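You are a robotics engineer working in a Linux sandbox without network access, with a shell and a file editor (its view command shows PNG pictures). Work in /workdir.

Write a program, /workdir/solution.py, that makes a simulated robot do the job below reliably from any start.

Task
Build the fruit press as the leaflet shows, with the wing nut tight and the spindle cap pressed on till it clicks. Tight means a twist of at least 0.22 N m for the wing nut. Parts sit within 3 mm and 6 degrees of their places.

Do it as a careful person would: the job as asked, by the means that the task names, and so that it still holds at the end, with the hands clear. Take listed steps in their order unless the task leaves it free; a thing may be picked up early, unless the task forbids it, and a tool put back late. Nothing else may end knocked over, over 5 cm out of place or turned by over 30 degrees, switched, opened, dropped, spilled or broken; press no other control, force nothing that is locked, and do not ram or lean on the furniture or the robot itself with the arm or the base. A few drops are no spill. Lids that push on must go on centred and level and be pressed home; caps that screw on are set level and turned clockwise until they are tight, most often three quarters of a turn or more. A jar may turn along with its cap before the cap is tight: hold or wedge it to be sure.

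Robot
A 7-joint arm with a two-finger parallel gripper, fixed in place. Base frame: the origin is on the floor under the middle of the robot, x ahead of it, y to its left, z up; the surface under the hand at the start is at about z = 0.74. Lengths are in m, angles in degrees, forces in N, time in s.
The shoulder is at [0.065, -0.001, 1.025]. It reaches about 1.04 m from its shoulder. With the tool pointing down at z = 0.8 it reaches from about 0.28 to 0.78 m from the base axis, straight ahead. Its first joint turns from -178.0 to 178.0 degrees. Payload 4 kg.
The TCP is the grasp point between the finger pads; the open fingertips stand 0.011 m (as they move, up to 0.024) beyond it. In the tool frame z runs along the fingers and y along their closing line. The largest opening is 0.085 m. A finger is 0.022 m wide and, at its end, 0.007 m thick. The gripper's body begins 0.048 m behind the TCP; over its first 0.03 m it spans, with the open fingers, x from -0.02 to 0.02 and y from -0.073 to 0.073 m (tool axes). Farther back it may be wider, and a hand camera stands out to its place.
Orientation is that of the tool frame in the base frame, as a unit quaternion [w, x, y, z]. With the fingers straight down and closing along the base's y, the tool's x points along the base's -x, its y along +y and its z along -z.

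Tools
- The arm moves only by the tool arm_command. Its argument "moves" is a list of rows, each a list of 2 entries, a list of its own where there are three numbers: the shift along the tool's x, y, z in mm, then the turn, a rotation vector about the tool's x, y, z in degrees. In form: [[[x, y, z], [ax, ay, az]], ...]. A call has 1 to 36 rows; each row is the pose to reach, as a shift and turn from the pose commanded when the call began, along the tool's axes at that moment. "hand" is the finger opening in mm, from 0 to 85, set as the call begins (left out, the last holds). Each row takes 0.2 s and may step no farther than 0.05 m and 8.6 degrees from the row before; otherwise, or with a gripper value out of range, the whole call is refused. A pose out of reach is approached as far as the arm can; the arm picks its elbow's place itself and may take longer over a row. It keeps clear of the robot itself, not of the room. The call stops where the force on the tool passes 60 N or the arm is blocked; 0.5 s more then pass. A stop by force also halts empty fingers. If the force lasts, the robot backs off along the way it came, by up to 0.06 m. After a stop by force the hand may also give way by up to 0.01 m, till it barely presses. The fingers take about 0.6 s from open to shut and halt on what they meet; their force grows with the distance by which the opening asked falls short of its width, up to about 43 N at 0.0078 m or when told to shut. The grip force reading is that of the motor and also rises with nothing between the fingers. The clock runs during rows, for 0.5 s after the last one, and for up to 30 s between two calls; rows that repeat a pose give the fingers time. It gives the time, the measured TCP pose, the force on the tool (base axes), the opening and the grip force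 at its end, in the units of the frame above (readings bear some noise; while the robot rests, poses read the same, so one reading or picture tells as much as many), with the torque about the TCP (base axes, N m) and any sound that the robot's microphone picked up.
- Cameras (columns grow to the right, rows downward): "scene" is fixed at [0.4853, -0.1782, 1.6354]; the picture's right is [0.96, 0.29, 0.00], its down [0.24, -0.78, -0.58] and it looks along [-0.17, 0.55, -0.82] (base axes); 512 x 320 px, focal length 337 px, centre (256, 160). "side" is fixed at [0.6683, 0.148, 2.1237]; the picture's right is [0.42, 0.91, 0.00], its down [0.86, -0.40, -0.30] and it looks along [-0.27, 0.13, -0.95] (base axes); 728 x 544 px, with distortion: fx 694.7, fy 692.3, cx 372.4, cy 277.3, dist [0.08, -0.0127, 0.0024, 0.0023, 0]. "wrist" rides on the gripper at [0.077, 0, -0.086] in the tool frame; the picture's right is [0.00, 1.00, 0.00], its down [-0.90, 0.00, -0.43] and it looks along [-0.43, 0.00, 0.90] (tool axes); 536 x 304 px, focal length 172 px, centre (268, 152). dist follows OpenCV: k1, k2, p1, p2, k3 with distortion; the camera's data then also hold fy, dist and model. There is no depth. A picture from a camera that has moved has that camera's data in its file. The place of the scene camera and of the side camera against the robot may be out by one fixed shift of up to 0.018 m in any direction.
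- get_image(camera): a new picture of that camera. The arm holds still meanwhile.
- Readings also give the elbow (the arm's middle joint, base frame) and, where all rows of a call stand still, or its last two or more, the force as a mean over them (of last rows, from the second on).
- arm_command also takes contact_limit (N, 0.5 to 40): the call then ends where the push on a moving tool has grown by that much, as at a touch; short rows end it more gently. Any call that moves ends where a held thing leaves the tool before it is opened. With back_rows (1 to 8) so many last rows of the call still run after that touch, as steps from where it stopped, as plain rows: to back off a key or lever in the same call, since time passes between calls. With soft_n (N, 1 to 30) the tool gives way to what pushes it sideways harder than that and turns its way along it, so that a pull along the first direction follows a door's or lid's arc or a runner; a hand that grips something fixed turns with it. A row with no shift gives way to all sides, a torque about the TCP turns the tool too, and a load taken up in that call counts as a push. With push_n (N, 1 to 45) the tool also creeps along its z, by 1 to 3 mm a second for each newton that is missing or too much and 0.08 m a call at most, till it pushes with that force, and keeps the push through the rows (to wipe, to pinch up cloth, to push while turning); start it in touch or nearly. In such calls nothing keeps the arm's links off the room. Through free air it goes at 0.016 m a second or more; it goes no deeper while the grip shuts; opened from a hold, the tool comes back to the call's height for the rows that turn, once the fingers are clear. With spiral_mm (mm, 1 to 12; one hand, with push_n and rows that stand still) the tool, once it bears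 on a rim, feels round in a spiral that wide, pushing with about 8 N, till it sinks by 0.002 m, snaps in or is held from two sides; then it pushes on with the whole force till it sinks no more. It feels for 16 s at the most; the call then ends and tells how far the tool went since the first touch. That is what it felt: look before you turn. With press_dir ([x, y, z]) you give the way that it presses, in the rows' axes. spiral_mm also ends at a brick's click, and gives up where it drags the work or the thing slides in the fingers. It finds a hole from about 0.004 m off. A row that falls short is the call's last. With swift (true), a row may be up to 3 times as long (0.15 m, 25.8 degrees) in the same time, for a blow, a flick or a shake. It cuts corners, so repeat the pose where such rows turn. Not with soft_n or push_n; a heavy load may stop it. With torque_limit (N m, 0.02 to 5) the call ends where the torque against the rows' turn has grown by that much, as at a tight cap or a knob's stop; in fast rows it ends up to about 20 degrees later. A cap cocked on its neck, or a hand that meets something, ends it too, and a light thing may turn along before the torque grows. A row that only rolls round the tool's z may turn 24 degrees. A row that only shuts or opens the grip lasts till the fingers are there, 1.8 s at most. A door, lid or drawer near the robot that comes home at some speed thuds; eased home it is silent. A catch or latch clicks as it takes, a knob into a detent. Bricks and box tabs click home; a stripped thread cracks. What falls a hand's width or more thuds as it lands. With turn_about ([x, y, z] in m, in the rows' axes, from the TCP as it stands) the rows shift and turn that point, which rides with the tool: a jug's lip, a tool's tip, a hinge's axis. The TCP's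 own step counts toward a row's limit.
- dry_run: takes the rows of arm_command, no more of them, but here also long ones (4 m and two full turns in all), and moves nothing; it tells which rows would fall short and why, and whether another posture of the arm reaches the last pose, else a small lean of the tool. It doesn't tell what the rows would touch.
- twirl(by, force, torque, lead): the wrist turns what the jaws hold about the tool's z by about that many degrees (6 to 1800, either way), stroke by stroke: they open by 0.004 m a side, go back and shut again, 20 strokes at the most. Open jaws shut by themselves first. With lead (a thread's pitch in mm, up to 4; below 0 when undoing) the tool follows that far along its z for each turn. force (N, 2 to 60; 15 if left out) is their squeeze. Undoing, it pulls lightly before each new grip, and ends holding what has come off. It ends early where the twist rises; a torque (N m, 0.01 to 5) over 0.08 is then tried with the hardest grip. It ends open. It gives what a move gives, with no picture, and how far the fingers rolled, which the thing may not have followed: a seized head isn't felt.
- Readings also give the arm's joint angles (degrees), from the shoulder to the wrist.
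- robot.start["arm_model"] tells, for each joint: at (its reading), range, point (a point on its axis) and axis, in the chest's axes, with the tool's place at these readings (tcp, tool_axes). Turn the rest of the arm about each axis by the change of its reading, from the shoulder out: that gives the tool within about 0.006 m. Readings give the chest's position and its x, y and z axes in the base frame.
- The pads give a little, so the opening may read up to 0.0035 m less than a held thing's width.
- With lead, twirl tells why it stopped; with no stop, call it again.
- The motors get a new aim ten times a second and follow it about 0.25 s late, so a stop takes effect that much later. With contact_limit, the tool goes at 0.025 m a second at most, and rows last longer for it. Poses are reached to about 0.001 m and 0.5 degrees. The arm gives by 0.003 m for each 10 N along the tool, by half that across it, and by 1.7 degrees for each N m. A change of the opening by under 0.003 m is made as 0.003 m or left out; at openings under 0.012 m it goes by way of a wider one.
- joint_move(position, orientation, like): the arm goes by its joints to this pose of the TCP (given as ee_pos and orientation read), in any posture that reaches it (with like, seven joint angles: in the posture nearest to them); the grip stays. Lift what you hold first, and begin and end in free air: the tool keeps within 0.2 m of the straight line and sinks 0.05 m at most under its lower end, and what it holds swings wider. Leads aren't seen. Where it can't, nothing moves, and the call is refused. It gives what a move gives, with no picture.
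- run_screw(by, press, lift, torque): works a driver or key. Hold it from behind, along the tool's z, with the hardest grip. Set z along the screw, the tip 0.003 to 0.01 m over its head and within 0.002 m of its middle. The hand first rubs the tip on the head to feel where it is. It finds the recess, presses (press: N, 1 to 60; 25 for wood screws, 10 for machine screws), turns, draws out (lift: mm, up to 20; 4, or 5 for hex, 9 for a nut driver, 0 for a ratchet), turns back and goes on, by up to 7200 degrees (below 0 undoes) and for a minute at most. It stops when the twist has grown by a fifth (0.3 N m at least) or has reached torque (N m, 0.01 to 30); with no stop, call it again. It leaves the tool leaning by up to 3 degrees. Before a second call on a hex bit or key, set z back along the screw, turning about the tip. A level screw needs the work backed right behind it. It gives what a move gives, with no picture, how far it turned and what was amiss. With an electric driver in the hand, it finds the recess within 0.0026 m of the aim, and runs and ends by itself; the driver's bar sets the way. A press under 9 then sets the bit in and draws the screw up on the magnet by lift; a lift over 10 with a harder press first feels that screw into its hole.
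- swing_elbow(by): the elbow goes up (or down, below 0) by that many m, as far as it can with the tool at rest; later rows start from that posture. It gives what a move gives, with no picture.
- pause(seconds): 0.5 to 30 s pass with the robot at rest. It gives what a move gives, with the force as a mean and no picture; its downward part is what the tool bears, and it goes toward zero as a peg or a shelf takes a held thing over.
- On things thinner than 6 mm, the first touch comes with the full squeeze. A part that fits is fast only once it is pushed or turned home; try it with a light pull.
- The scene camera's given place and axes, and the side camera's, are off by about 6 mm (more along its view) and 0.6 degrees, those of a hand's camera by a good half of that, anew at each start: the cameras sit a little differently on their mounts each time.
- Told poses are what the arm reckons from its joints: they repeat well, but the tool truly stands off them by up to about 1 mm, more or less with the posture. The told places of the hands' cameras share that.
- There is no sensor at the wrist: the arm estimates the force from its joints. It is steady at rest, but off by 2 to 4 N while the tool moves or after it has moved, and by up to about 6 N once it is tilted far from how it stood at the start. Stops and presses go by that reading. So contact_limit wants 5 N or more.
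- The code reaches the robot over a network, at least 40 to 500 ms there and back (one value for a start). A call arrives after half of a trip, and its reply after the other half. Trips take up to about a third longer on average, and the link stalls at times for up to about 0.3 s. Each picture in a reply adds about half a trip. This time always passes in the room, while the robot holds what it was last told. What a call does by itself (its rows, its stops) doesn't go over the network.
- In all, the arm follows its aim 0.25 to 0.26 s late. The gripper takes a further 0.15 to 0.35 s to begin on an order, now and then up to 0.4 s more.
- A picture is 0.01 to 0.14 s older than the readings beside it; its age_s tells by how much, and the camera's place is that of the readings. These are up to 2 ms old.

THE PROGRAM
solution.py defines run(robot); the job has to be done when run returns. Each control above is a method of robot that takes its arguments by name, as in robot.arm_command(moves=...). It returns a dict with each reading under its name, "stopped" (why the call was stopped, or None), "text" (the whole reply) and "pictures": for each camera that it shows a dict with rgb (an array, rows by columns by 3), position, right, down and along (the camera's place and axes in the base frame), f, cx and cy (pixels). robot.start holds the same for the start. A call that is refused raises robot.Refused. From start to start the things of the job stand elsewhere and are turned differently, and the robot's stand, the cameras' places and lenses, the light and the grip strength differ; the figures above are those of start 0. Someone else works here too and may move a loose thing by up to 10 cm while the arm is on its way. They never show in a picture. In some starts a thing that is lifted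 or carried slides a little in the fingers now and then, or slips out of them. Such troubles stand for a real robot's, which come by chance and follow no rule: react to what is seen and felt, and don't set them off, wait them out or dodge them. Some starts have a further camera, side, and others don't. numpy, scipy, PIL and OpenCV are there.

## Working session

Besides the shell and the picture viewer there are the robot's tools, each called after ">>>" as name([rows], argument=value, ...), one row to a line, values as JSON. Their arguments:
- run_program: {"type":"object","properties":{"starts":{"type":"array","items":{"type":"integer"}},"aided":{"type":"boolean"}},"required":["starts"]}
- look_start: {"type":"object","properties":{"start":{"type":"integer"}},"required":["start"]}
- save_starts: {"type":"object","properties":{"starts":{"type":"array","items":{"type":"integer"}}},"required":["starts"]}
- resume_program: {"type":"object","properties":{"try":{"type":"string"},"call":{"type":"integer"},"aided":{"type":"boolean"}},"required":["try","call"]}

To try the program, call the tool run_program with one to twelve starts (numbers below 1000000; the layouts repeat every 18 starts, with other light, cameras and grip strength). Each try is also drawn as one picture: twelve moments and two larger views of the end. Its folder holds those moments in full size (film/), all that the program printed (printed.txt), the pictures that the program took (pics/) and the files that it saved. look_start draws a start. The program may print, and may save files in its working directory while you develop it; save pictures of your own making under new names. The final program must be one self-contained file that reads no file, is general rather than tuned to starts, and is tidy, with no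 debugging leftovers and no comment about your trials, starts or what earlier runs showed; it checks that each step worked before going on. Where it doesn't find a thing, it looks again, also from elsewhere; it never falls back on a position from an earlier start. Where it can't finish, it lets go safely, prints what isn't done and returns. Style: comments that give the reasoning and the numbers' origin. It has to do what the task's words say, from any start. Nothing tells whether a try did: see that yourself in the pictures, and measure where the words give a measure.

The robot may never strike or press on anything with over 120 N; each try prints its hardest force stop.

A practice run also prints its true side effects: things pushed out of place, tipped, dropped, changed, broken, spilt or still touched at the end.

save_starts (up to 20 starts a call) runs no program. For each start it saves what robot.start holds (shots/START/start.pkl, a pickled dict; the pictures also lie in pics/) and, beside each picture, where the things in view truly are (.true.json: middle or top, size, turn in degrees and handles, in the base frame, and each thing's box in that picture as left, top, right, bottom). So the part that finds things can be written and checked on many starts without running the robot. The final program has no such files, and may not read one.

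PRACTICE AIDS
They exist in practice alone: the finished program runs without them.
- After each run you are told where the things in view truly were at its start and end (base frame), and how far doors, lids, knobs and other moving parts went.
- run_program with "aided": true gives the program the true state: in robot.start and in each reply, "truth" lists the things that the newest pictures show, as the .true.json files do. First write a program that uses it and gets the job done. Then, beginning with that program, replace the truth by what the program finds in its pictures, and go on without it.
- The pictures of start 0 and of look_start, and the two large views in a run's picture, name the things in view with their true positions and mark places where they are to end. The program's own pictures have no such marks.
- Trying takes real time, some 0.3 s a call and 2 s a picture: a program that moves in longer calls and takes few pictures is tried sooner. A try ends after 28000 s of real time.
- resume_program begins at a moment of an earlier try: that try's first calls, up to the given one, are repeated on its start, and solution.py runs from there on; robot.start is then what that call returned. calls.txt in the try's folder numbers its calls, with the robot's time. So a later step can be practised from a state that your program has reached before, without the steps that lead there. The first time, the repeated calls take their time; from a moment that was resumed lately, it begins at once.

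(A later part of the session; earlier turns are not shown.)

```bash
cd /workdir && wc -l src/* && cat mk.sh && cat src/p6*.py
```

```text
   263 src/p1_geometry.py
   115 src/p2_shapes.py
   491 src/p3_vision.py
   165 src/p4_arm.py
   356 src/p5_bench.py
   310 src/p6_plan.py
   353 src/p7_job.py
  2053 total
#!/bin/bash
# mk.sh [extra files...]: builds solution.py from the sources
cd /workdir; cat src/p[0-9]*.py "$@" > solution.py; python3 -c "import ast;ast.parse(open('solution.py').read())" && wc -l solution.py
# ------------------------------------------------------------------------------- choosing grips

class Hold(NamedTuple):
    """A way to grip a part."""
    tool: np.ndarray   # the hand's pose in the part's frame
    width: float
    opening: float
    cost: float


def hold_at(width, tip, pitch, heading=0, wider=0.024, cost=0.0):
    """The grip in which the middle of the fingertips' end comes to lie at tip."""
    return Hold(hand_at(tip, heading, pitch) @ shift(z=-fingertip(width)), width, width + wider, cost)


def axial_holds(width, low, pitches, cost=0.0):
    """Grips across a part's axis, with the pads' lowest corner at the height low."""
    return [hold_at(width, (0.014 * sin, 0, low + 0.011 * abs(sin)), p, cost=cost * abs(p))
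            for p, sin in zip(pitches, np.sin(np.radians(pitches)))]


def stave_holds():
    """The staves stand under 6 mm apart on the inside, so the pads keep to their outer 7 mm.
    The steep pitches, with the hand outside the basket, suit a stave that lies on the bench."""
    return [hold_at(0.022, (0.011 * np.cos(np.radians(p)) - 0.002 + max(0, 0.0002 * p), 0, 0.081), p * side, 90 - 90 * side, 0.014, 0.06 * abs(p))
            for side in (1, -1) for p in (-65, -55, -45, -24, -18, -14, -10, -5, 0, 5, 10, 14, 18, 24)]


def hoop_holds():
    """The hoop is wider than the hand opens, so it is taken by its wall."""
    pitches = (-28, -20, -10, 0, 10, 20, 28)
    return [hold_at(0.016, (0.008 * sin, y, 0.004 + 0.011 * abs(sin)), p, wider=0.02, cost=0.01 * abs(p))
            for y in (-0.0605, 0.0605) for p, sin in zip(pitches, np.sin(np.radians(pitches)))]


def pinches(width, *points, heading=0):
    """Grips from all round a closing line through each point.  Where there is no room for the
    middle of the pads, their end or a corner has to do."""
    pads = (0, 0.009, 0), (0, 0.004, 1), (0.007, 0.004, 1.5), (-0.007, 0.004, 1.5), (0.008, 0.0025, 2.5), (-0.008, 0.0025, 2.5)
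    return [Hold(hand_at(point, heading, pitch) @ shift(side, 0, depth - fingertip(width)), width, min(width + 0.012, 0.085), cost)
            for point in points for pitch in range(-180, 180, 10) for side, depth, cost in pads]


def on_axis(*heights):
    return [height * Z for height in heights]


def either_end(name):
    return UPRIGHT, about(middle_of(name), UPSIDE_DOWN)


ANY_WAY, BOTH_WAYS = np.arange(0, 360, 15), (0, 180)


class Part(NamedTuple):
    low: float                     # the height of its underside in the press
    holds: list                    # grips that suit its place there
    pinches: list                  # grips to stand it up again after a fall
    turns: tuple = ANY_WAY         # turns about its axis that leave it looking the same
    flips: tuple = (UPRIGHT,)      # the same for turning it over
    seated: tuple = ANY_WAY        # the turns that it may have in the press
    entry: float = SPINDLE_TOP     # the height at which it meets what it goes into or over
    driven: float = 0.0            # the last stretch, which it has to be screwed or pressed down
    release: float = 0.012         # how much the fingers open to let go in the press


# In the leaflet's order.  The spindle stands far out of the disc and plate, so the hand takes
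# them aslant, beside it.
PARTS = {
    "disc": Part(0.042, axial_holds(0.024, 0.006, (38, 45), 0.1), pinches(0.024, *on_axis(0.015))),
    "stave": Part(SLOT_FLOOR, stave_holds(),
                  pinches(0.022, *on_axis(0.085, 0.068, 0.048)) + pinches(0.010, *on_axis(0.085, 0.068, 0.048), heading=90),
                  BOTH_WAYS, either_end("stave"), (0,), SLOT_MOUTH, release=0.002),
    "hoop": Part(0.124, hoop_holds(), pinches(0.016, (0, 0.0605, 0.012), (0, -0.0605, 0.012)), entry=BASKET_TOP, release=0.008),
    "plate": Part(0.066, axial_holds(0.024, 0.062, (30, 38, 45), 0.05), pinches(0.024, *on_axis(0.072, 0.05))),
    "block": Part(0.151, axial_holds(0.032, 0.003, (-20, -10, -5, 0, 5, 10, 20), 0.03),
                  pinches(0.032, (0, 0, 0.01), (0.028, 0, 0.01), (-0.028, 0, 0.01)) + pinches(0.080, (0, 0, 0.01), heading=90),
                  BOTH_WAYS, either_end("block"), BOTH_WAYS),
    "collar": Part(0.171, axial_holds(0.032, 0.002, (-10, 0, 10, 20), 0.05), pinches(0.032, *on_axis(0.005)), flips=either_end("collar")),
    "nut": Part(0.181, axial_holds(0.024, 0.0025, (0,)),
                pinches(0.024, *on_axis(0.008)) + pinches(0.058, *on_axis(0.018), heading=90) + pinches(0.007, (0.022, 0, 0.017), (-0.022, 0, 0.017)),
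                BOTH_WAYS, driven=0.010),
    "cap": Part(0.205, axial_holds(0.021, 0.0025, (-10, 0, 10, 20), 0.05), pinches(0.021, *on_axis(0.008)), driven=0.0015),
}


class Place(NamedTuple):
    """Where a part is to be put."""
    host: Thing                  # the stand or a rack; None for the bare bench
    seat: np.ndarray             # the part's pose in the host's frame
    guided: float = 0.0          # how far it goes into or over the host
    release: float = 0.012
    cost: float = 0.0
    tipped: np.ndarray = UPRIGHT   # how it stands on an edge, against its seat, when it is let go

    @property
    def pose(self):
        return self.seat if self.host is None else self.host.pose @ self.seat


class Plan(NamedTuple):
    cost: float
    hold: Hold = None
    same: np.ndarray = None   # which of its like-looking poses the part is taken to be in
    place: Place = None
    taking: float = np.inf    # the grip's share of the cost


AWKWARD, HOPELESS = 10, 40   # costs: 0 is comfortable; at 10 the hand brushes something or the arm falls short
HOVER = 0.01                 # how far over what takes it a part is held for a last look
RIM_OPENING = 0.016          # puts one finger in the middle of the stand's gutter


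def strain(arm, T, guided, rise):
    """The cost of the arm's posture, for coming down to T from rise above it.  Over the last
    stretch, guided long, the part cannot lean."""
    def lean(P):
        return norm(turn_between(P, arm.in_reach(P)))

    slant, heel = 180 - tilt_of(T), abs(np.degrees(np.arcsin(T[2, 1].clip(-1, 1))))
    if slant > 80 or heel > 50:
        return HOPELESS
    _, bend, roll = arm.posture(T)
    cost = 0.08 * max(0, slant - 45) + 0.05 * heel + 0.5 * max(0, abs(roll) - ROLL + 10)
    cost += 0.3 * max(0, 25 - bend) + max(0, 12 - bend)   # a straight wrist swings wildly
    cost += 40 * max(0, 0.28 - norm((T[:3, 3] - WRIST_TO_TCP * T[:3, 2] - arm.shoulder)[:2]))   # so does one near the base
    return cost if cost > HOPELESS else cost + 4 * lean(T) + 1.5 * lean(raised(T, guided)) + 0.02 * lean(raised(T, rise))


def crowding(arm, T, gaps, solids, rise, own=()):
    """The cost of the lack of room for the hand on that way, with the fingers at either of the
    gaps.  At the last gap they must also pass the solids own."""
    if carry(T, np.vstack(hand_skin(gaps[0])))[:, 2].min() < BENCH - 0.001:
        return HOPELESS
    path = [arm.in_reach(backed(T, z)) for z in ticks(0, rise, 0.02)]
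    ends, rest = (np.vstack([carry(P, points) for P in path]) for points in hand_skin(*gaps))
    cost = (np.interp(clearance(ends, solids, 0.008), (-0.003, -0.001, 0, 0.008), (40, 10, 1.5, 0))
            + np.interp(clearance(rest, solids), (-0.003, 0.002, 0.005, 0.02), (60, 10, 2, 0)))
    if own and cost < HOPELESS:
        passing = np.vstack([carry(P, points) for P in path for points in hand_skin(gaps[-1])])
        cost += HOPELESS * ramp(-clearance(passing, own, 0.001), 0, 0.002)
    return cost


class Planner:
    """Chooses how to take a part so that the same grip also suits where it goes."""

    def __init__(self, bench):
        self.bench, self.arm = bench, bench.arm
        self.failed = []   # poses of the hand in which a grip went wrong

    def takings(self, part, hold, solids):
        """The ways to take a part with that hold."""
        kind, own = PARTS[part.name], placed(part.shape, part.pose)
        if part.on is self.bench.stand:   # there is little room in the press
            hold = hold._replace(opening=hold.width + kind.release + 0.002)
        for same in (flip @ spin(Z, a) for flip in kind.flips for a in kind.turns):
            T = part.pose @ same @ hold.tool
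            cost = hold.cost + strain(self.arm, T, 0.016 if part.on else 0.002, 0.06)
            if cost < HOPELESS:
                cost += crowding(self.arm, T, (hold.width, hold.opening), solids, 0.06, own)
                cost += 4 * sum(apart(T, P) < 0.012 and norm(turn_between(T, P)) < 14 for P in self.failed)
            yield Plan(cost, hold, same)

    def placing(self, name, hold, place, solids, limit=HOPELESS):
        """The cost of putting a part there with that hold; exact only if it is under limit."""
        T, rise = place.pose @ place.tipped @ hold.tool, max(0.04, place.guided + 0.02)
        cost = place.cost + strain(self.arm, T, place.guided, rise)
        if cost < limit:
            # The spindle must not stand between the camera and the part when that is aimed.
            hover = raised(place.pose @ place.tipped, place.guided + HOVER)
            cost += 8 * ramp(hidden(carry(hover, skin_of(name, 0.02)), carry(hover @ hold.tool, CAMERA), solids).mean(), 0.1, 0.6)
            cost += crowding(self.arm, T, (hold.width + place.release,), solids, rise)
        return cost

    def cheapest(self, part, holds, places):
        """The best plan to bring a part to one of the places."""
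        best, solids, known = Plan(HOPELESS), self.bench.solids(part), {}
        for cost, hold, same, *_ in sorted((plan for hold in holds for plan in self.takings(part, hold, solids)), key=first):
            if cost >= best.cost:
                break
            begin = self.arm.posture(part.pose @ same @ hold.tool)[2]
            for place in (p for p in places if cost + p.cost < best.cost):
                key = id(hold), id(place)
                if key not in known:
                    known[key] = self.placing(part.name, hold, place, solids, best.cost - cost), self.arm.posture(place.pose @ hold.tool)[2]
                more, end = known[key]
                # Of equally good ways, take the one with the least rolling of the wrist.
                rolling = abs(begin - end) / 400 + abs(begin - self.arm.roll) / 1000
                best = min(best, Plan(cost + more + rolling, hold, same, place, cost), key=first)
        return best

    def seats(self, name, seat):
        kind = PARTS[name]
        return [Place(self.bench.stand, raised(seat, kind.driven) @ spin(Z, a), kind.entry - kind.low - kind.driven, kind.release)
                for a in kind.seated]

    def rests(self, part):
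        """Places to put a part down: a stave in a free pocket, and any part on the open bench."""
        name, relief, places = part.name, self.bench.relief(part), []
        for host, seat in self.bench.sockets(part) if name == "stave" else ():
            top = carry(host.pose @ seat, STAVE * Z)
            if host.name == "rack":   # far pockets are hard to take from again
                cost = 3 * norm(top - part.middle) + 40 * max(0, norm(top[:2]) - 0.65)
                places += [Place(host, seat @ spin(Z, a), RACK_TOP - RACK_FLOOR, cost=cost) for a in BOTH_WAYS]
        skin = skin_of(name)
        spots = np.array([radius * toward(a) + BENCH * Z for radius in ticks(0.42, 0.62, 0.02) for a in range(0, 100, 3)])
        room = relief.room[relief.index(spots)] - norm((skin - middle_of(name))[:, :2], axis=1).max()
        costs = np.interp(room, (0.005, 0.02, 0.08), (HOPELESS, 3, 0)) + 3 * norm(spots - part.middle, axis=1)
        lies = [lie @ spin(Z, a) for lie in LIES[name] for a in PARTS[name].turns if a == 0 or a % 90 == 0 and abs(lie[2, 2]) < 0.5]
        # An upright part may be let go a little tipped, as it then falls onto its foot.
        turns = [spin(axis, a) for axis in (X, Y) for a in (20, -20)]
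        tips = [about(skin[carry(turn, skin)[:, 2].argmin()], turn) for turn in turns]
        for _ in range(3):
            spot, cost = spots[costs.argmin()], costs.min()
            costs[norm(spots - spot, axis=1) < 0.07] = HOPELESS
            for lie in lies:
                for a in range(0, 360, 30):
                    # Each quarter turn takes one more grip, which is easiest with the hand leaning sideways.
                    outward = abs((spin(Z, a) @ lie)[0])
                    more = tilt_of(lie) / 7.5 + 4 * outward[1 if lie[2, 2] < -0.5 else 2]
                    seat = shift(*spot) @ spin(Z, bearing(spot) + a) @ lie
                    places.append(Place(None, seat, cost=cost + more))
                    places += [Place(None, seat, cost=cost + 4, tipped=tip) for tip in tips if tilt_of(lie) < 1]
        return sorted(places, key=lambda place: place.cost)

    def choose(self, part, seat):
        """A plan that brings a part to its seat or, if no grip will do that, to where one does.
        With no seat, it is only put down somewhere."""
        kind, solids = PARTS[part.name], self.bench.solids(part)
        if seat is None:
            return self.cheapest(part, kind.holds + ([] if part.on else kind.pinches), self.rests(part))
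        seats = self.seats(part.name, seat)
        plan = self.cheapest(part, kind.holds, seats)
        if plan.cost > AWKWARD:
            least = min(self.placing(part.name, hold, place, solids) for hold in kind.holds for place in seats)
            if plan.cost > least + AWKWARD:
                detour = self.cheapest(part, kind.pinches + kind.holds, self.rests(part))
                if detour.cost + least + 4 < plan.cost or not plan.hold:
                    return detour
        return plan

    def aside(self, part):
        """Where to put the part that is in the hand."""
        hold, solids = Hold(inv(part.local), self.arm.gap, self.arm.gap, 0), self.bench.solids()
        return min(self.rests(part), key=lambda place: self.placing(part.name, hold, place, solids))

    def passes(self, part, shifts):
        """Whether a part can be shifted like that without coming against anything."""
        skin, solids = part.skin(0.005), self.bench.solids(part)
        return clearance(np.vstack([skin + s for s in shifts]), solids, 0.001) > min(0, clearance(skin, solids)) - 0.001

    def way_out(self, part):
        """The level shift that brings a fallen part out from under things, so that it can rise."""
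        for offset in (reach * toward(a) for reach in ticks(0, 0.12, 0.02) for a in range(0, 360, 30)):
            if self.passes(part, [s * offset + 0.003 * Z for s in ticks(0, 1, 0.125)] + [offset + z * Z for z in ticks(0.003, 0.06, 0.006)]):
                return 1.2 * offset
        return np.zeros(3)

    def pushing(self, part):
        """How to push a part that lies cramped into the open, with the back of a shut finger: the
        cost, the hand's pose behind the part, and the level shift."""
        solids, relief, middle = self.bench.solids(part), self.bench.relief(part), part.middle
        skin, best = part.skin() - middle, (HOPELESS, None, None)
        if middle[2] + skin[:, 2].min() > BENCH + 0.005 or relief.room[relief.index(middle)] > 0.05:
            return best
        for angle in range(0, 360, 20):
            way, side = toward(angle), toward(angle + 90)
            room = relief.room[relief.index(middle + 0.08 * way)]
            path = np.outer(ticks(0.008, 0.08, 0.008), way)
            if room < 0.03 or not any(self.passes(part, path + swerve * side) for swerve in (0, -0.006, 0.006)):
                continue
            for aside, turn, pitch in grid(ticks(-0.014, 0.014, 0.007), (90, -90), ticks(-45, 45, 15)):
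                # A push beside the middle turns the part more than it moves it.
                cost = 4 * ramp(room, 0.08, 0.03) + 250 * abs(aside) + 0.02 * abs(pitch)
                behind = (skin[abs(skin @ side - aside) < 0.016] @ way).min() - 0.018
                tip = np.r_[(middle + aside * side + behind * way)[:2], BENCH + 0.003 + 0.011 * np.sin(np.radians(abs(pitch)))]
                T = hand_at(tip, angle + turn, pitch) @ shift(z=-fingertip(0))
                for P in (T, shift(*0.05 * way) @ T, shift(*0.09 * way) @ T):
                    if cost < best[0]:
                        cost += (strain(self.arm, P, 0, 0.04) + crowding(self.arm, P, (0,), solids, 0.04)) / 2
                best = min(best, (cost, T, 0.09 * way), key=first)
        return best

    def drawing(self, length):
        """How to draw the stand that much nearer, and not up against other things: the cost, the
        hand's pose on its rim, and the level shift."""
        stand, solids, plans = self.bench.stand, self.bench.solids(), []
        relief, wall = self.bench.relief(stand), stand.shape[0]
        for angle, turn in grid(ticks(-45, 45, 15), (90, -90)):
            way = -toward(self.arm.azimuth(stand.pose) + angle)
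            offset = length / np.cos(np.radians(angle)) * way
            tip = carry(stand.pose, (wall.high[2] - 0.009) * Z) + (wall.radius + wall.bore) / 2 * way
            T = hand_at(tip, bearing(way) + turn) @ shift(z=-fingertip(0))
            room = relief.room[relief.index(stand.pose[:3, 3] + offset)] - wall.radius
            cost = 200 * norm(offset) + 20 * ramp(room, 0.04, 0) + strain(self.arm, T, 0.01, 0.04)
            plans.append((cost + crowding(self.arm, T, (RIM_OPENING,), solids, 0.04), T, offset))
        return min(plans, key=first)

    def share_out(self, staves):
        """A stave for each slot.  Far staves need a leaning hand, which not all slots allow."""
        holds, solids = PARTS["stave"].holds, self.bench.solids()
        places = [self.seats("stave", slot)[0] for slot in SLOTS]
        takes = np.array([[min(plan.cost for plan in self.takings(stave, hold, others)) for hold in holds]
                          for stave in staves for others in [self.bench.solids(stave)]])
        puts = np.array([[self.placing("stave", hold, place, solids) for hold in holds] for place in places])
        ways = np.array([[apart(place.pose, stave.pose) for stave in staves] for place in places])
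        return [staves[k] for k in linear_sum_assignment((puts[:, None] + takes).min(2) + 3 * ways)[1]]
```

```bash
cd /workdir && cat src/p7*.py
```

```text
# ------------------------------------------------------------------------------------- the work

TOUCH = 9          # N; well over the 2 to 4 N by which the force reading wanders
THREAD = 0.00175   # the spindle's pitch
TIGHT = 0.65       # N m; 0.22 is asked, but just after a turn the reading is up to 0.3 too high


class Builder:
    def __init__(self, robot):
        self.arm = Arm(robot)
        self.bench = Bench(self.arm)
        self.planner = Planner(self.bench)
        self.jobs = []       # the parts whose turn has come, with their seats
        self.unwanted = []   # parts that have to come out of the press, last first
        self.fastened = set()

    def descend(self, T, rise):
        """Comes down to T from rise above it.  Tells whether a touch ended that early."""
        path = [self.arm.in_reach(backed(T, z)) for z in ticks(rise, 0, 0.005)]
        return self.arm.send(straight(self.arm.aim, path[0], 0.005) + path[1:], contact_limit=TOUCH)

    def ascend(self, rise):
        self.arm.slide((backed(self.arm.aim, rise) - self.arm.aim)[:3, 3])

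    def check(self, thing, view):
        """Makes sure that a thing, if any, and what it is on, are about where they were."""
        if thing is None:
            return
        self.check(thing.on, view)
        if not self.bench.follow(thing, [view]):
            thing.lost = True
            raise Missed(f"the {thing.name} is not where it should be")

    # Taking

    def take(self, part, plan):
        """Looks at a part once more from close by, and grips it."""
        arm, hold, was = self.arm, plan.hold, part.pose
        goal = part.pose @ plan.same @ hold.tool
        rise = part.skin()[:, 2].max() + 0.02 - carry(goal, hand_skin(hold.opening)[0])[:, 2].min()
        self.bench.move(backed(goal, rise), hold.opening)
        view = arm.look()
        arm.rest()
        self.check(part if self.bench.shows(part, view) else part.on, view)   # if it is hidden, the grip will tell
        if apart(part.pose, was) > 0.008 or norm(turn_between(part.pose, was)) > 20:
            raise Missed(f"the {part.name} has moved")
        goal = part.pose @ plan.same @ hold.tool
        blocked = self.descend(goal, rise) and apart(arm.pose, goal) > 0.002
        if blocked or not arm.grip(hold.width):
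            self.planner.failed.append(goal)
            part.lost = part.on is None   # a loose part may have been shoved
            arm.set_fingers(hold.opening)
            self.ascend(rise)
            raise Missed(f"the {part.name} could not be gripped")
        # The pads centre and square the part between them; along them it stays as it was.
        off = np.r_[(inv(arm.pose) @ goal)[:3, 3], turn_between(arm.pose, goal)] * (1, 0, 1, 0, 1, 0)
        part.put(arm.pose @ nudge(off) @ inv(hold.tool), on=arm)

    def lift(self, part, socketed):
        """Draws a part out of its socket, or else out from under things and off the bench."""
        if socketed:
            return self.arm.slide(0.024 * part.pose[:3, 2] * np.sign(part.pose[2, 2]))
        offset = self.planner.way_out(part)
        if offset.any():
            self.arm.slide(offset + 0.003 * Z, contact_limit=TOUCH)
        self.arm.slide(0.024 * Z)

    def push(self, part, T, offset):
        """Pushes a part along the bench, with the shut fingers from the pose T."""
        arm = self.arm
        self.bench.move(backed(T, 0.04), 0)
        self.descend(T, 0.04)
        arm.slide(offset, contact_limit=TOUCH)
        self.ascend(0.04)
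        part.put(shift(*offset) @ part.pose)
        part.lost = True

    def draw_near(self):
        """The nut needs an upright hand, which gets 0.69 from the shoulder at that height.  A stand
        that is farther off is drawn nearer by its rim.  Tells whether that had to be done."""
        arm, far = self.arm, norm((self.bench.stand.pose[:3, 3] - self.arm.shoulder)[:2])
        if far < 0.688:
            return False
        _, T, offset = self.planner.drawing(far - 0.672)   # the stand lags the hand by up to 0.01
        self.bench.move(backed(T, 0.04), RIM_OPENING)
        if not self.descend(T, 0.04):
            arm.set_fingers(0)
            arm.slide(offset, 0.005, contact_limit=40)
            arm.rest()
            arm.set_fingers(RIM_OPENING)
        self.ascend(0.04)
        return True

    def follow_held(self, view):
        """Sees how the part lies in the fingers.  One picture cannot tell depth well, so only
        what the part can do is allowed for: sink between the pads, and swing on them."""
        part = self.bench.held
        pads = shift(*carry(view.tool, (0, 0, fingertip(view.gap) - 0.007)))
        closing, up = view.tool[:3, 1], upward(view.tool)
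        pads[:3, :3] = np.c_[np.cross(closing, up), closing, up]
        tries = variants(part.pose, pads, 0, 0, ticks(-0.012, 0.004, 0.001), 0, ticks(-12, 12, 0.75), 0)
        T, share = refit([view], part.shape, part.pose, tries, (0.0004, 0.0004, 0.001, 0.3, 1.5, 0.3), self.bench.solids(), pads)
        part.put(T, on=self.arm)
        return share

    # Putting

    def lower(self, part, place):
        """Lowers the held part into or over what takes it, till it rests on its seat."""
        arm, rise, tries = self.arm, place.guided + HOVER, 0
        aims = [np.zeros(3)] * 2 + [0.001 * toward(a) for a in (0, 180, 90, 270)]

        def short():
            return (part.pose - place.pose @ place.tipped)[2, 3]

        self.bench.move(raised(place.pose @ place.tipped @ inv(part.local), rise))
        for _ in range(16):
            view = arm.look()
            arm.rest()
            if self.bench.shows(part, view):
                self.follow_held(view)
            self.check(place.host, view)
            home = place.pose @ place.tipped @ shift(*aims[tries % 6])
            goal = home @ inv(part.local)
            hover = arm.in_reach(raised(goal, rise))
            if norm(turn_between(arm.aim, hover)) > 1.5 or apart(arm.aim, hover) > 0.006:
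                arm.line(hover)
                continue
            # Each turn of the hand brings a new error of its own, so a small one is left as it is.
            goal = about(home[:3, 3], spin(hover[:3, :3] @ turn_between(hover, arm.aim))) @ goal
            if not self.descend(raised(goal, -0.003), rise - 0.001) and short() < -0.002:
                arm.slide(-0.015 * Z, 0.003, contact_limit=TOUCH)   # nothing has held it up yet
            if tries and place.host and PARTS[part.name].entry == SPINDLE_TOP and abs(short() - place.guided) < 0.004:
                # It stands on the spindle's end again, so the hand feels round for the bore.
                arm.send([arm.aim] * 2, push_n=8, spiral_mm=3, press_dir=(-arm.aim[2, :3]).tolist())
                arm.rest()
            if 0.004 < short() < place.guided - 0.003:   # it has entered, but rubs
                arm.slide(-(short() + 0.003) * Z, 0.005, contact_limit=1.5 * TOUCH)
            if short() < (0.004 if place.host else 0.008):
                return
            self.ascend(rise - short())
            tries += 1
        raise Missed(f"the {part.name} does not go home")

    def let_go(self, part, place):
        self.arm.set_fingers(self.arm.gap + place.release)
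        part.put(place.pose, on=place.host)
        self.ascend(place.guided + 0.02)

    def screw_down(self, nut):
        """Turns the nut down the thread in half turns, till the twist shows that it is tight."""
        arm, turned, width, top = self.arm, 0.0, self.arm.gap, self.arm.pose[2, 3]
        x, y, collar_top = carry(self.bench.stand.pose, PARTS["nut"].low * Z)
        # The last turn is made slowly, since a stop by torque comes late.
        free = 360 * (nut.pose[2, 3] - collar_top) / THREAD - 300

        def upright(turn):
            # Fingertips that brushed the collar would turn it, and the block with it.
            height = max(top - 0.001 - THREAD * turned / 360, collar_top + fingertip(width) + 0.0045)
            return hand_at((x, y, height), heading_and_lean(arm.pose)[0] - turn)

        def turn(angle, step, **limits):
            start, before = arm.aim, heading_and_lean(arm.pose)[0]
            stopped = arm.send([start @ spin(Z, a) @ shift(z=THREAD * max(a, 0) / 360) for a in ticks(0, angle, step)[1:]], **limits)
            return stopped, (before - heading_and_lean(arm.pose)[0] + 90) % 360 - 90

        def regrip():
            arm.set_fingers(0.07)   # wide enough to pass the wings
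            back = upright(-180)
            turn(-180, 23)
            arm.rest()   # only now has the arm sprung back from where the nut drew it
            arm.line(back)
            if not arm.grip(width):
                nut.lost = True
                raise Missed("the wing nut could not be gripped again")

        arm.line(upright(0))
        for _ in range(40):
            if arm.roll < -20:
                regrip()
            stopped, angle = turn(min(180, arm.roll + ROLL), 20 if turned < free else 8, torque_limit=0.3)
            turned += angle
            # The pads may slip round the hub, by up to 35 degrees, before they bear on the wings.
            for _ in range(12 if stopped else 0):
                if arm.roll < -ROLL - 5:
                    break
                arm.send([arm.aim @ spin(Z, 4)] * 3)
                if arm.torque[2] > TIGHT:
                    return
        raise Stuck("the wing nut does not get tight")

    def press_on(self):
        """Presses the cap down in small steps till it clicks, which takes about 13 N."""
        arm = self.arm
        for _ in range(10):
            if "snap" in arm.heard or arm.force[2] > 32:
                break
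            arm.send([raised(arm.aim, -0.0015)] * 2)
        arm.line(raised(arm.pose, 0.001))
        # Without a click, a light pull tells whether it is fast.
        if "snap" not in arm.heard and not arm.slide(0.006 * Z, 0.001, contact_limit=6):
            raise Missed("the cap does not click on")

    def carry_out(self, part, plan):
        """Brings a part to the planned place.  In the press, it is fastened and looked at."""
        arm, stand, place, source = self.arm, self.bench.stand, plan.place, part.on
        self.take(part, plan)
        arm.heard = ""
        self.fastened.discard(part)
        if not (part.name == "nut" and source is stand):   # it may be on the thread already
            self.lift(part, source is not None)
            self.lower(part, place)
        if place.host is not stand:
            return self.let_go(part, place)
        if PARTS[part.name].driven:
            part.put(part.pose, on=stand)   # the hand must not try to lift it any more
            if part.name == "nut":
                self.screw_down(part)
            else:
                self.press_on()
            self.fastened.add(part)
            place = place._replace(seat=raised(place.seat, -PARTS[part.name].driven))
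        self.let_go(part, place)
        if part.name != "stave":
            self.bench.move(hand_at(carry(stand.pose, (SPINDLE_TOP + 0.04) * Z), heading_and_lean(arm.pose)[0]), 0.085)
        self.check(part, arm.look())

    def put_aside(self, part):
        place = self.planner.aside(part)
        self.lower(part, place)
        self.let_go(part, place)

    # Deciding what is next

    def is_seated(self, part, seat):
        """Well inside the 3 mm and 6 degrees allowed.  A stave that leans more would stop the hoop."""
        if part.lost or part.on is not self.bench.stand or PARTS[part.name].driven and part not in self.fastened:
            return False
        askew = abs(wrap(bearing(part.local[:3, 0]), 180)) if part.name == "block" else 0
        return apart(part.local, seat) < 0.0025 and tilt_of(part.local) < 2.3 and askew < 3

    def is_out(self, part):
        """Whether a part stands in a rack or lies on the bench itself."""
        return not part.lost and part is not self.bench.held and part.skin()[:, 2].min() < BENCH + RACK_FLOOR + 0.003

    def undone(self):
        return [job for job in self.jobs if not self.is_seated(*job)]

    def cover(self, part):
        """What to take off the press next to get at a part: its topmost part, or the nearest stave."""
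        fitted = [other for other, _ in self.jobs if other.on is self.bench.stand and not other.lost]
        if fitted and fitted[-1].name == "stave":
            return min(fitted[1:], key=lambda stave: norm(stave.middle - part.middle))
        return fitted[-1] if fitted else None

    def advance(self, part, seat):
        """Carries a part toward its seat.  If it lies where it is hard to grip, room is made first."""
        stand, plan = self.bench.stand, self.planner.choose(part, seat)
        local = carry(inv(stand.pose), part.skin())
        if part.on is stand:
            buried = part.name != "stave" and self.cover(part) is not part
        else:
            inside = norm(local.mean(0)[:2]) < SLOT_CIRCLE and SLOT_FLOOR < local[:, 2].mean() < BASKET_TOP
            buried = inside and (plan.taking > 1.5 * AWKWARD or self.bench.has_plate() and local[:, 2].max() < BASKET_TOP)
        if buried:
            raise Buried(f"the hand cannot get at the {part.name}")
        if plan.taking > AWKWARD and part.on is None:
            cost, T, offset = self.planner.pushing(part)
            if cost < min(plan.taking, 2 * AWKWARD):
                part.lost = True   # it is looked for after a push, and also before one if it was seen only from afar
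                return self.push(part, T, offset) if part.finds else None
        if not plan.hold:
            part.lost = True   # it may have been seen wrongly
            raise Missed(f"the hand cannot get at the {part.name}")
        self.carry_out(part, plan)

    def uncover(self, part):
        cover = self.cover(part)
        if cover is None or cover.name in ("disc", "hoop", "nut", "cap"):
            raise Stuck(f"the {part.name} is out of the hand's reach")
        self.unwanted += [part, cover]
        if cover.name == "plate":   # it brings up what lies on it
            part.put(part.pose, on=cover)
            part.lost = True

    def catch_up(self):
        """Does whatever is next, as things stand, till all parts whose turn has come are seen in their seats."""
        arm, bench = self.arm, self.bench
        while self.undone():
            self.unwanted = [part for part in self.unwanted if not self.is_out(part)]
            part, seat = (self.unwanted[-1], None) if self.unwanted else self.undone()[0]
            part.attempts += 1
            if part.attempts > 30 or len(part.finds) > 9:
                raise Stuck(f"the {part.name} does not get into its place")
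            try:
                if bench.lost_hosts():
                    bench.find_host(bench.lost_hosts()[0])
                elif bench.held:
                    part = bench.held
                    self.put_aside(part)
                elif part.lost:
                    bench.find_part(part)
                else:
                    self.advance(part, seat)
            except Buried:
                self.uncover(part)
            except Missed as why:
                if isinstance(why, Slipped):
                    part.put(part.pose)
                    part.lost = True
                if not bench.held:
                    arm.set_fingers(arm.gap + 0.006)

    def build(self):
        bench = self.bench
        bench.survey()
        for _ in range(2):
            if self.draw_near():
                bench.survey()
        for name, kind in PARTS.items():
            if name == "stave":
                self.jobs += zip(self.planner.share_out(bench.named(name)), SLOTS)
            else:
                self.jobs.append((bench.named(name)[0], shift(z=kind.low)))
            self.catch_up()
            if name == "stave":   # a later one may have nudged an earlier one
                views = bench.look_round(carry(bench.stand.pose, SPINDLE_TOP * Z), 0.035, 0, BENCH)
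                for thing in [bench.stand] + bench.named(name):
                    thing.lost = not bench.follow(thing, views)
                self.catch_up()

    def leave(self):
        """Puts down what is still held, and takes the hand clear."""
        arm, part = self.arm, self.bench.held
        if part:
            try:
                self.put_aside(part)
            except Stuck:
                arm.holding = 0.0
                arm.slide(-0.3 * Z, contact_limit=TOUCH)
        arm.set_fingers(arm.gap + 0.012)
        arm.slide(0.08 * Z)


def run(robot):
    builder = Builder(robot)
    try:
        builder.build()
        print("The fruit press is built.")
    except Stuck as trouble:
        done = {part.name for part, _ in builder.jobs} - {part.name for part, _ in builder.undone()}
        print(f"Stopped, as {trouble}.  Not fitted:", ", ".join(name for name in PARTS if name not in done))
    builder.leave()
```

```bash
cd /workdir && cat src/p5*.py
```

```text
# ---------------------------------------------------------------------------- what stands where

class Thing:
    """Something seen.  One that is in a rack, on the stand or in the hand moves with that."""

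    def __init__(self, name, pose, on=None):
        self.name, self.shape = name, SHAPES[name]
        self.attempts, self.finds = 0, []   # how much it has been worked on, and where searches for it ended
        self.put(pose, on)

    def put(self, pose, on=None):
        self.on, self.local, self.lost = on, pose if on is None else inv(on.pose) @ pose, False

    @property
    def pose(self):
        return self.local if self.on is None else self.on.pose @ self.local

    @property
    def middle(self):
        return carry(self.pose, middle_of(self.name))

    def skin(self, step=0.004):
        return carry(self.pose, skin_of(self.name, step))


@functools.cache
def hand_points(gap_mm):
    """Points on the fingers' ends, and points on the rest of the hand."""
    solids = hand_shape(gap_mm / 1000)
    ends = [solids[k] for k in (0, 1, 6, 7)]
    return (np.vstack([s.surface(0.003) for s in ends]),
            np.vstack([s.surface(0.016 if s.bound > 0.1 else 0.008) for s in solids if s not in ends]))


def hand_skin(*gaps):
    """The same, for several openings together."""
    return [np.vstack([hand_points(round(1000 * gap))[k] for gap in gaps]) for k in (0, 1)]


def clearance(points, solids, enough=0.02):
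    """The least distance of the points from the bench and the solids, if less than enough."""
    low, high = points.min(0), points.max(0)
    least = min(enough, low[2] - BENCH)
    for solid in solids:
        margin = max(least, 0)
        if not solid.hollow and (solid.low < high + margin).all() and (solid.high > low - margin).all():
            near = points[((points > solid.low - margin) & (points < solid.high + margin)).all(1)]
            least = min(least, solid.distance(near).min(initial=least))
        if least < -0.003:
            break
    return least


class Relief:
    """A map of how high the hand has to stay, and of where a fall would do the most harm."""

    CELL, EDGE, CELLS = 0.004, -0.4, 420
    MARGIN = 0.018   # for the arm's lag in bends, and for a part that sinks in the fingers

    def __init__(self, things, ground):
        # Flat parts may have been moved anywhere, so the whole bench counts as 25 mm high.
        heights = np.zeros((self.CELLS, self.CELLS), np.float32)
        for thing in things:
            skin = thing.skin(0.003)
            np.maximum.at(heights, self.index(skin), skin[:, 2] - BENCH)
        self.floor = BENCH + self.MARGIN + self.widened(heights.clip(0.025), self.MARGIN)
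        beyond = np.ones_like(heights)
        if len(ground):
            cv2.fillConvexPoly(beyond, cv2.convexHull(np.column_stack(self.index(ground)[::-1]).astype(np.int32)), 0)
        self.taken = np.maximum(heights > 0, beyond)
        self.room = distance_transform_edt(self.taken == 0) * self.CELL
        self.harm = cv2.blur(self.taken + 2 * beyond + 2 * (heights > 0.04), (15, 15))

    def index(self, points):
        return tuple(np.rint((points[..., :2] - self.EDGE) / self.CELL).clip(0, self.CELLS - 1).astype(int).T)

    def widened(self, heights, margin):
        return cv2.dilate(heights, cv2.getStructuringElement(cv2.MORPH_ELLIPSE, (2 * round(margin / self.CELL) + 1,) * 2))

    def lack(self, points):
        """How far the points must rise to be clear; below 0, how far they may sink."""
        return (self.floor[self.index(points)] - points[:, 2]).max()


class Bench:
    """Knows what stands where, keeps that up to date, and moves the hand round it."""

    FOUND = 0.49   # things score 0.55 or more; look-alikes, such as ruddy shadows, up to 0.47

    def __init__(self, arm):
        self.arm, self.things, self.stand, self.knocks = arm, [], None, 0
        self.ground = np.zeros((0, 3))   # points known to be over the bench

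    def named(self, name):
        return [t for t in self.things if t.name == name]

    def riders(self, host):
        return [t for t in self.things if t.on is host]

    @property
    def held(self):
        return next(iter(self.riders(self.arm)), None)

    def standing(self, *but):
        return [t for t in self.things if t not in but and t.on not in but + (self.arm,) and not (t.lost and t.name in PARTS)]

    def lost_hosts(self):
        return [t for t in self.things if t.lost and t.name not in PARTS]

    def has_plate(self):
        return any(t.name == "plate" for t in self.riders(self.stand))

    def solids(self, *but):
        """The solids of all that stands about, but for these things and what is on them."""
        return [s for t in self.standing(*but) for s in placed(t.shape, t.pose) if not s.hollow]

    def relief(self, *but):
        return Relief(self.standing(*but), self.ground)

    def shows(self, thing, view):
        """Whether other things leave enough of a thing in sight to fit it."""
        return hidden(thing.skin(0.01), view.eye, self.solids(thing)).mean() < 0.6

    def with_riders(self, thing):
        """A thing's shape, and the shapes of what is on it without their colours."""
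        riders = [s for t in self.riders(thing) for s in placed(t.shape, t.local)]
        for solid in riders:
            solid.colour = None
        return thing.shape + riders

    def sockets(self, but):
        """The pockets and slots in which no other stave stands: what they are in, and where."""
        every = [(rack, pocket) for rack in self.named("rack") for pocket in POCKETS] + [(self.stand, slot) for slot in SLOTS]
        return [(host, seat) for host, seat in every if all(t is but or apart(t.local, seat) > 0.008 for t in self.riders(host))]

    # Moving

    def route(self, goal, bow, points, relief):
        """Poses from over the hand to over goal that clear everything.  An empty hand stays up.
        A part goes as low as it can, so that it would not fall far.  It does not climb beside
        the stand, though, where it would be hard to pick up."""
        way = self.arm.across(self.arm.aim, goal, bow)
        ends, k = (way[0][2, 3], goal[2, 3]), np.arange(len(way))
        heights = np.full(len(way), max(ends))
        least = heights * (not self.held or bool(self.lost_hosts()))
        least[[0, -1]] = np.maximum(least[0], ends)
        slopes = 0.03 * (abs(k[:, None] - k) - 1).clip(0)
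        beside = [bool(self.held) and norm((P - self.stand.pose)[:2, 3]) < 0.15 for P in way]
        for _ in range(3):   # height and lean depend on each other
            poses = [self.arm.in_reach(raised(P, height - P[2, 3])) for P, height in zip(way, heights)]
            needs = np.maximum(heights + [relief.lack(carry(P, points)) for P in poses], least)
            needs[beside] = needs[beside].max(initial=0)
            heights = (needs - slopes).max(1)
        return [self.arm.in_reach(raised(P, height - P[2, 3])) for P, height in zip(way, heights)]

    def move(self, goal, opening=None):
        """Straight up, across, and straight down to goal.  A part goes round things, not over them."""
        arm, part, relief = self.arm, self.held, self.relief()
        points = np.vstack(hand_skin(arm.gap, arm.gap if opening is None else opening) + ([carry(part.local, skin_of(part.name, 0.005))] if part else []))

        def risk(way):
            places = np.array([carry(P @ part.local, middle_of(part.name)) for P in way])
            lengths = norm(np.diff(places, axis=0), axis=1) + 0.003
            return lengths @ (1 + (places[:, 2] - BENCH) / 0.1 + 2 * relief.harm[relief.index(places)])[1:]

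        bows = [(0, 0, 0)] + [reach * toward(a) for reach in (0.05, 0.1) for a in range(0, 360, 45) if part]
        ways = [self.route(goal, bow, points, relief) for bow in bows]
        way, rows = min(ways, key=risk) if part else ways[0], [arm.aim]
        legs = [[raised(arm.aim, z) for z in ticks(0, way[0][2, 3] - arm.aim[2, 3], 0.01)],
                [P for A, B in zip(way, way[1:]) for P in straight(A, B, 0.012)],
                [raised(goal, z) for z in ticks(way[-1][2, 3] - goal[2, 3], 0, 0.01)]]
        for leg in legs:
            leg = [arm.in_reach(P) for P in leg]
            if apart(rows[-1], leg[-1]) > 0.001 or norm(turn_between(rows[-1], leg[-1])) > 0.1:
                rows += thinned(rows[-1], leg) + leg[-1:]   # the repeat keeps the arm from cutting the corner
            if opening and opening > arm.gap + 0.01 and len(rows) > 1 and relief.lack(carry(arm.aim, points)) > 0.01:
                self.go(rows[1:])   # the fingers open only once they are out from between things
                rows = [arm.aim]
        self.go(rows[1:] or rows, opening)

    def go(self, rows, opening=None):
        if self.arm.send(rows, opening):
            self.knocks += 1
            raise (Missed if self.knocks < 3 else Stuck)("the arm ran into something")

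    def look_from(self, eye, heading):
        """A picture of the bench below the point eye."""
        T = hand_at((0, 0, 0), heading, -8)
        self.move(shift(*(eye - carry(T, CAMERA))) @ T, None if self.held else 0.085)
        return self.arm.look()

    def look_round(self, point, rise, back, floor):
        """Pictures of a point from four sides: from rise above it and back from it, or as much
        higher as keeps the hand off things and over the height floor."""
        arm, relief, points, views = self.arm, self.relief(), np.vstack(hand_skin(0.085)), []
        for roll in sorted((135, 45, -45, -135), reverse=arm.roll > 0):
            heading = roll - 180 + arm.azimuth(shift(*point))
            T = hand_at(point + rise * Z - back * toward(heading), heading)
            while relief.lack(hand := carry(arm.in_reach(T), points)) > 0 or hand[:, 2].min() < floor:
                T = raised(T, 0.01)
            self.move(T, 0.085)
            views.append(arm.look())
        return views

    # Finding everything at the start

    def sweep(self, radius=0.6):
        """Pictures of all the bench within reach.  They are widest across the camera's heading."""
        azimuths = [5, 27, 49, 71, 93][::1 if bearing(self.arm.pose[:3, 3]) < 49 else -1]
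        return [self.look_from(radius * toward(a) + 1.11 * Z, a - 90) for a in azimuths]

    def places(self, step, but=None):
        """Places within reach that nothing known covers."""
        places = grid(ticks(-0.3, 1.0, step), ticks(-0.3, 1.0, step), [BENCH])
        places = places[(abs(norm(places[:, :2], axis=1) - 0.65) < 0.35) & (abs(bearing(places.T) - 50) < 65)]
        return places[~hidden(places + 0.001 * Z, 100 * Z, self.solids(*[but] * bool(but)))]

    def likeliest(self, thing, views):
        """The best pose for a thing that stands upright on the bench, and its score."""
        shape, around = self.with_riders(thing), self.solids(thing)
        poses = spot(views, shape, self.places(0.004, thing), around, [0] if thing.name == "stand" else None)
        if thing.name == "rack":   # its colour hardly tells where along its length it is
            slides = ticks(-0.07, 0.07, 0.002), ticks(-0.006, 0.006, 0.002), 0, 0, 0, ticks(-3, 3, 1)
            poses += [align(views, shape, T, variants(T, T, *slides), around) for T in poses[:3]]
        if thing.name == "block":   # a ruddy shadow beside it hides how it is turned
            poses += [T @ spin(Z, a) for T in poses for a in range(30, 180, 30)]
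        return max((settle(views, shape, T, around) for T in poses), key=lambda f: f[1], default=(None, 0))

    def search(self, thing, views):
        """The pose of such a thing.  If the views don't show it clearly, more are taken, nearer
        and farther out.  In the end less will do, as it is looked at again before it is touched."""
        for radius, least in ((None, self.FOUND), (0.5, self.FOUND), (0.7, 0.35)):
            if radius:
                views += self.sweep(radius)
            T, score = self.likeliest(thing, views)
            if score > least:
                return find_spout(views, T, 3, self.solids(thing)) if thing.name == "stand" else T
        raise Stuck(f"the {thing.name} is nowhere to be seen")

    def add(self, name, views):
        thing = Thing(name, UPRIGHT)
        self.things += [thing] + [Thing("stave", pocket, on=thing) for pocket in POCKETS if name == "rack"]
        thing.put(self.search(thing, views))
        return thing

    def survey(self):
        """Finds everything, and how the camera sits on its mount."""
        for _ in range(3):
            self.things, views = [], self.sweep()
            self.stand = self.add("stand", views)
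            views += self.look_round(carry(self.stand.pose, SPINDLE_TOP * Z), 0.035, 0, BENCH)
            near = [v for v in views if norm((v.eye - self.stand.pose[:3, 3])[:2]) < 0.35]
            mount, T, share = calibrate(near, self.stand.pose)
            if share > 0.75:   # 0.95 is usual
                break
        else:
            raise Stuck("the pictures of the stand don't agree")
        self.arm.mount = mount
        for view in views:
            view.remount(mount)
        self.stand.put(find_spout(views, T, 30))
        facing, places = bearing(T[:3, 3]), self.places(0.012)   # the leaflet stands behind the stand and faces the robot
        places = places[norm(places - T[:3, 3] - 0.3 * toward(facing), axis=1) < 0.22]
        self.things.append(Thing("leaflet", find_leaflet(views, places, facing + ticks(-30, 30, 3))))
        # Big things first: they hide the small ones, and rule out look-alikes.
        for name in ("hoop", "rack", "rack", "disc", "plate", "block", "nut", "cap", "collar"):
            self.add(name, views)
        self.ground = np.vstack([t.skin(0.02) for t in self.things])

    # Keeping up

    def fit_seated(self, name, views, T, around):
        """Fits a part that is about at its seat T, allowing for the play that it has there."""
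        shape = SHAPES[name]
        if name != "stave":
            # A block or nut may be turned any way, and its edges alone are easily taken for others.
            turned, fits = not is_round(shape, UPRIGHT), []
            for P in (T @ spin(Z, a) for a in (range(-80, 100, 20) if turned else [0])):
                tries = variants(P, P, 0, 0, ticks(0, 0.015, 0.003), 0, 0, ticks(-10, 10, 2) if turned else 0)
                fits.append(refit(views, shape, P, tries, (0.001, 0.001, 0.001, 0.5, 0.5, 3), around, P))
            return max(fits, key=lambda f: f[1] + likeness(views, shape, f[0], around))
        foot = T @ shift(z=0.007)
        tries = variants(T, foot, 0, 0, 0, ticks(-6, 6, 1), ticks(-10, 10, 1), 0)
        return refit(views, shape, T, tries, (0.0005, 0.0005, 0, 1, 1, 0.5), around, foot)

    def follow(self, thing, views):
        """Refits a thing that should be about where it was.  Tells whether it is."""
        T, shape, around = thing.pose, self.with_riders(thing), self.solids(thing)
        if self.held:
            around += placed(self.held.shape, self.held.pose)
        if thing.on:
            # Among its neighbours a part may be told by its edges or by its colour, seldom by both.
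            # An empty seat matches at most 0.63 of the edges, and has a likeness under 0.05.
            T, share = self.fit_seated(thing.name, views, T, around)
            score = max(share - 0.25, likeness(views, shape, T, around) + 0.28)
            if tilt_of(T) < 1.5:   # then its weight stands it upright
                T = about(T[:3, 3], spin(tipping(T[:3, 2], Z))) @ T
        elif thing.name in ("stand", "rack"):
            T, score = refit(views, shape, T, nearby(T, 0.008, 4), (0.0015, 0.0015, 0, 0, 0, 1), around)
            score += 0.1   # many of their edges lie in the dark between staves
        else:
            T, score = settle(views, shape, T, around, 0.004)
            score += 0.2 * bool(thing.finds)   # one that has fallen may lie in shadow or among others
        if score > 0.45:
            thing.put(T, thing.on)
        return score > 0.45

    def guesses(self, part, views, near, reach, hunches=()):
        """Where a part may be, best first: a score, the pose, and what it sits in or on."""
        known, found = self.solids(part), []
        evidence = Evidence(views, part.name, known, near, reach)
        for score, T in evidence.poses(hunches):
            on_spindle = norm((T - self.stand.pose)[:2, 3]) < 0.004 and abs(T[2, 2]) > 0.98
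            # Where an earlier search ended, the part could not be taken, so it may not be there at all.
            doubt = 0.1 * sum(norm(carry(T, middle_of(part.name)) - middle) < 0.004 for middle in part.finds)
            found.append((score - doubt, T, self.stand if on_spindle else None))
        for host, seat in self.sockets(part) if part.name == "stave" else [(self.stand, shift(z=PARTS[part.name].low))]:
            if norm((carry(host.pose, seat[:3, 3]) - near)[:2]) < reach:
                T, share = self.fit_seated(part.name, views, host.pose @ seat, known)
                found.append((evidence.judge(T, share, seated=True), T, host))
        # No grip will try out a part that seems to be in its seat, so that has to be clear.
        return sorted((guess for guess in found if guess[2] is None or guess[0] > self.FOUND), key=first, reverse=True)

    def find_host(self, host):
        """Finds the stand or a rack that has been moved with all that is on it."""
        T = self.search(host, self.sweep())
        reversed_rack = host.name == "rack" and T[:3, 0] @ host.pose[:3, 0] < 0   # it looks the same both ways
        host.put(T @ spin(Z, 180 * reversed_rack))

    def sightings(self, part, near):
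        """Looks for a part round a point, and then closely at the two likeliest places."""
        near, tried = np.r_[near[:2], BENCH], []
        views = self.look_round(near, 0.24, 0.06, BENCH + SPINDLE_TOP + 0.03)
        for thing in self.standing():   # the fall may have shoved other things
            movable = thing.name == "block" or thing.name != "leaflet" and thing.on is not self.stand
            if movable and norm((thing.middle - near)[:2]) < 0.2:
                self.follow(thing, views)
        for score, T, _ in self.guesses(part, views, near, 0.24):
            middle, top = carry(T, middle_of(part.name)), carry(T, skin_of(part.name))[:, 2].max()
            if score > 0.2 and len(tried) < 2 and all(norm(middle - other) > 0.05 for other in tried):
                tried.append(middle)
                yield from self.guesses(part, self.look_round(middle, 0.11, 0.03, top + 0.04), middle, 0.09, [T])[:1]

    def find_part(self, part):
        """Finds a part that has fallen or been moved: first round where it was, then everywhere.
        If nothing is clearly it, the likeliest sighting is taken, and the grip will tell."""
        areas, best = [part.middle, self.stand.middle] + [0.6 * toward(a) for a in (20, 45, 70, 90, 0)], (0.3, None, None)
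        for sighting in (s for near in areas for s in self.sightings(part, near)):
            best = max(best, sighting, key=first)
            if best[0] > self.FOUND:
                break
        _, T, host = best
        if T is None:   # with the plate in, little of the basket's inside shows
            raise (Buried if self.has_plate() else Stuck)(f"the {part.name} is nowhere to be seen")
        part.put(max((T @ flip for flip in PARTS[part.name].flips), key=lambda P: P[2, 2]), host)
        part.finds.append(part.middle)
```

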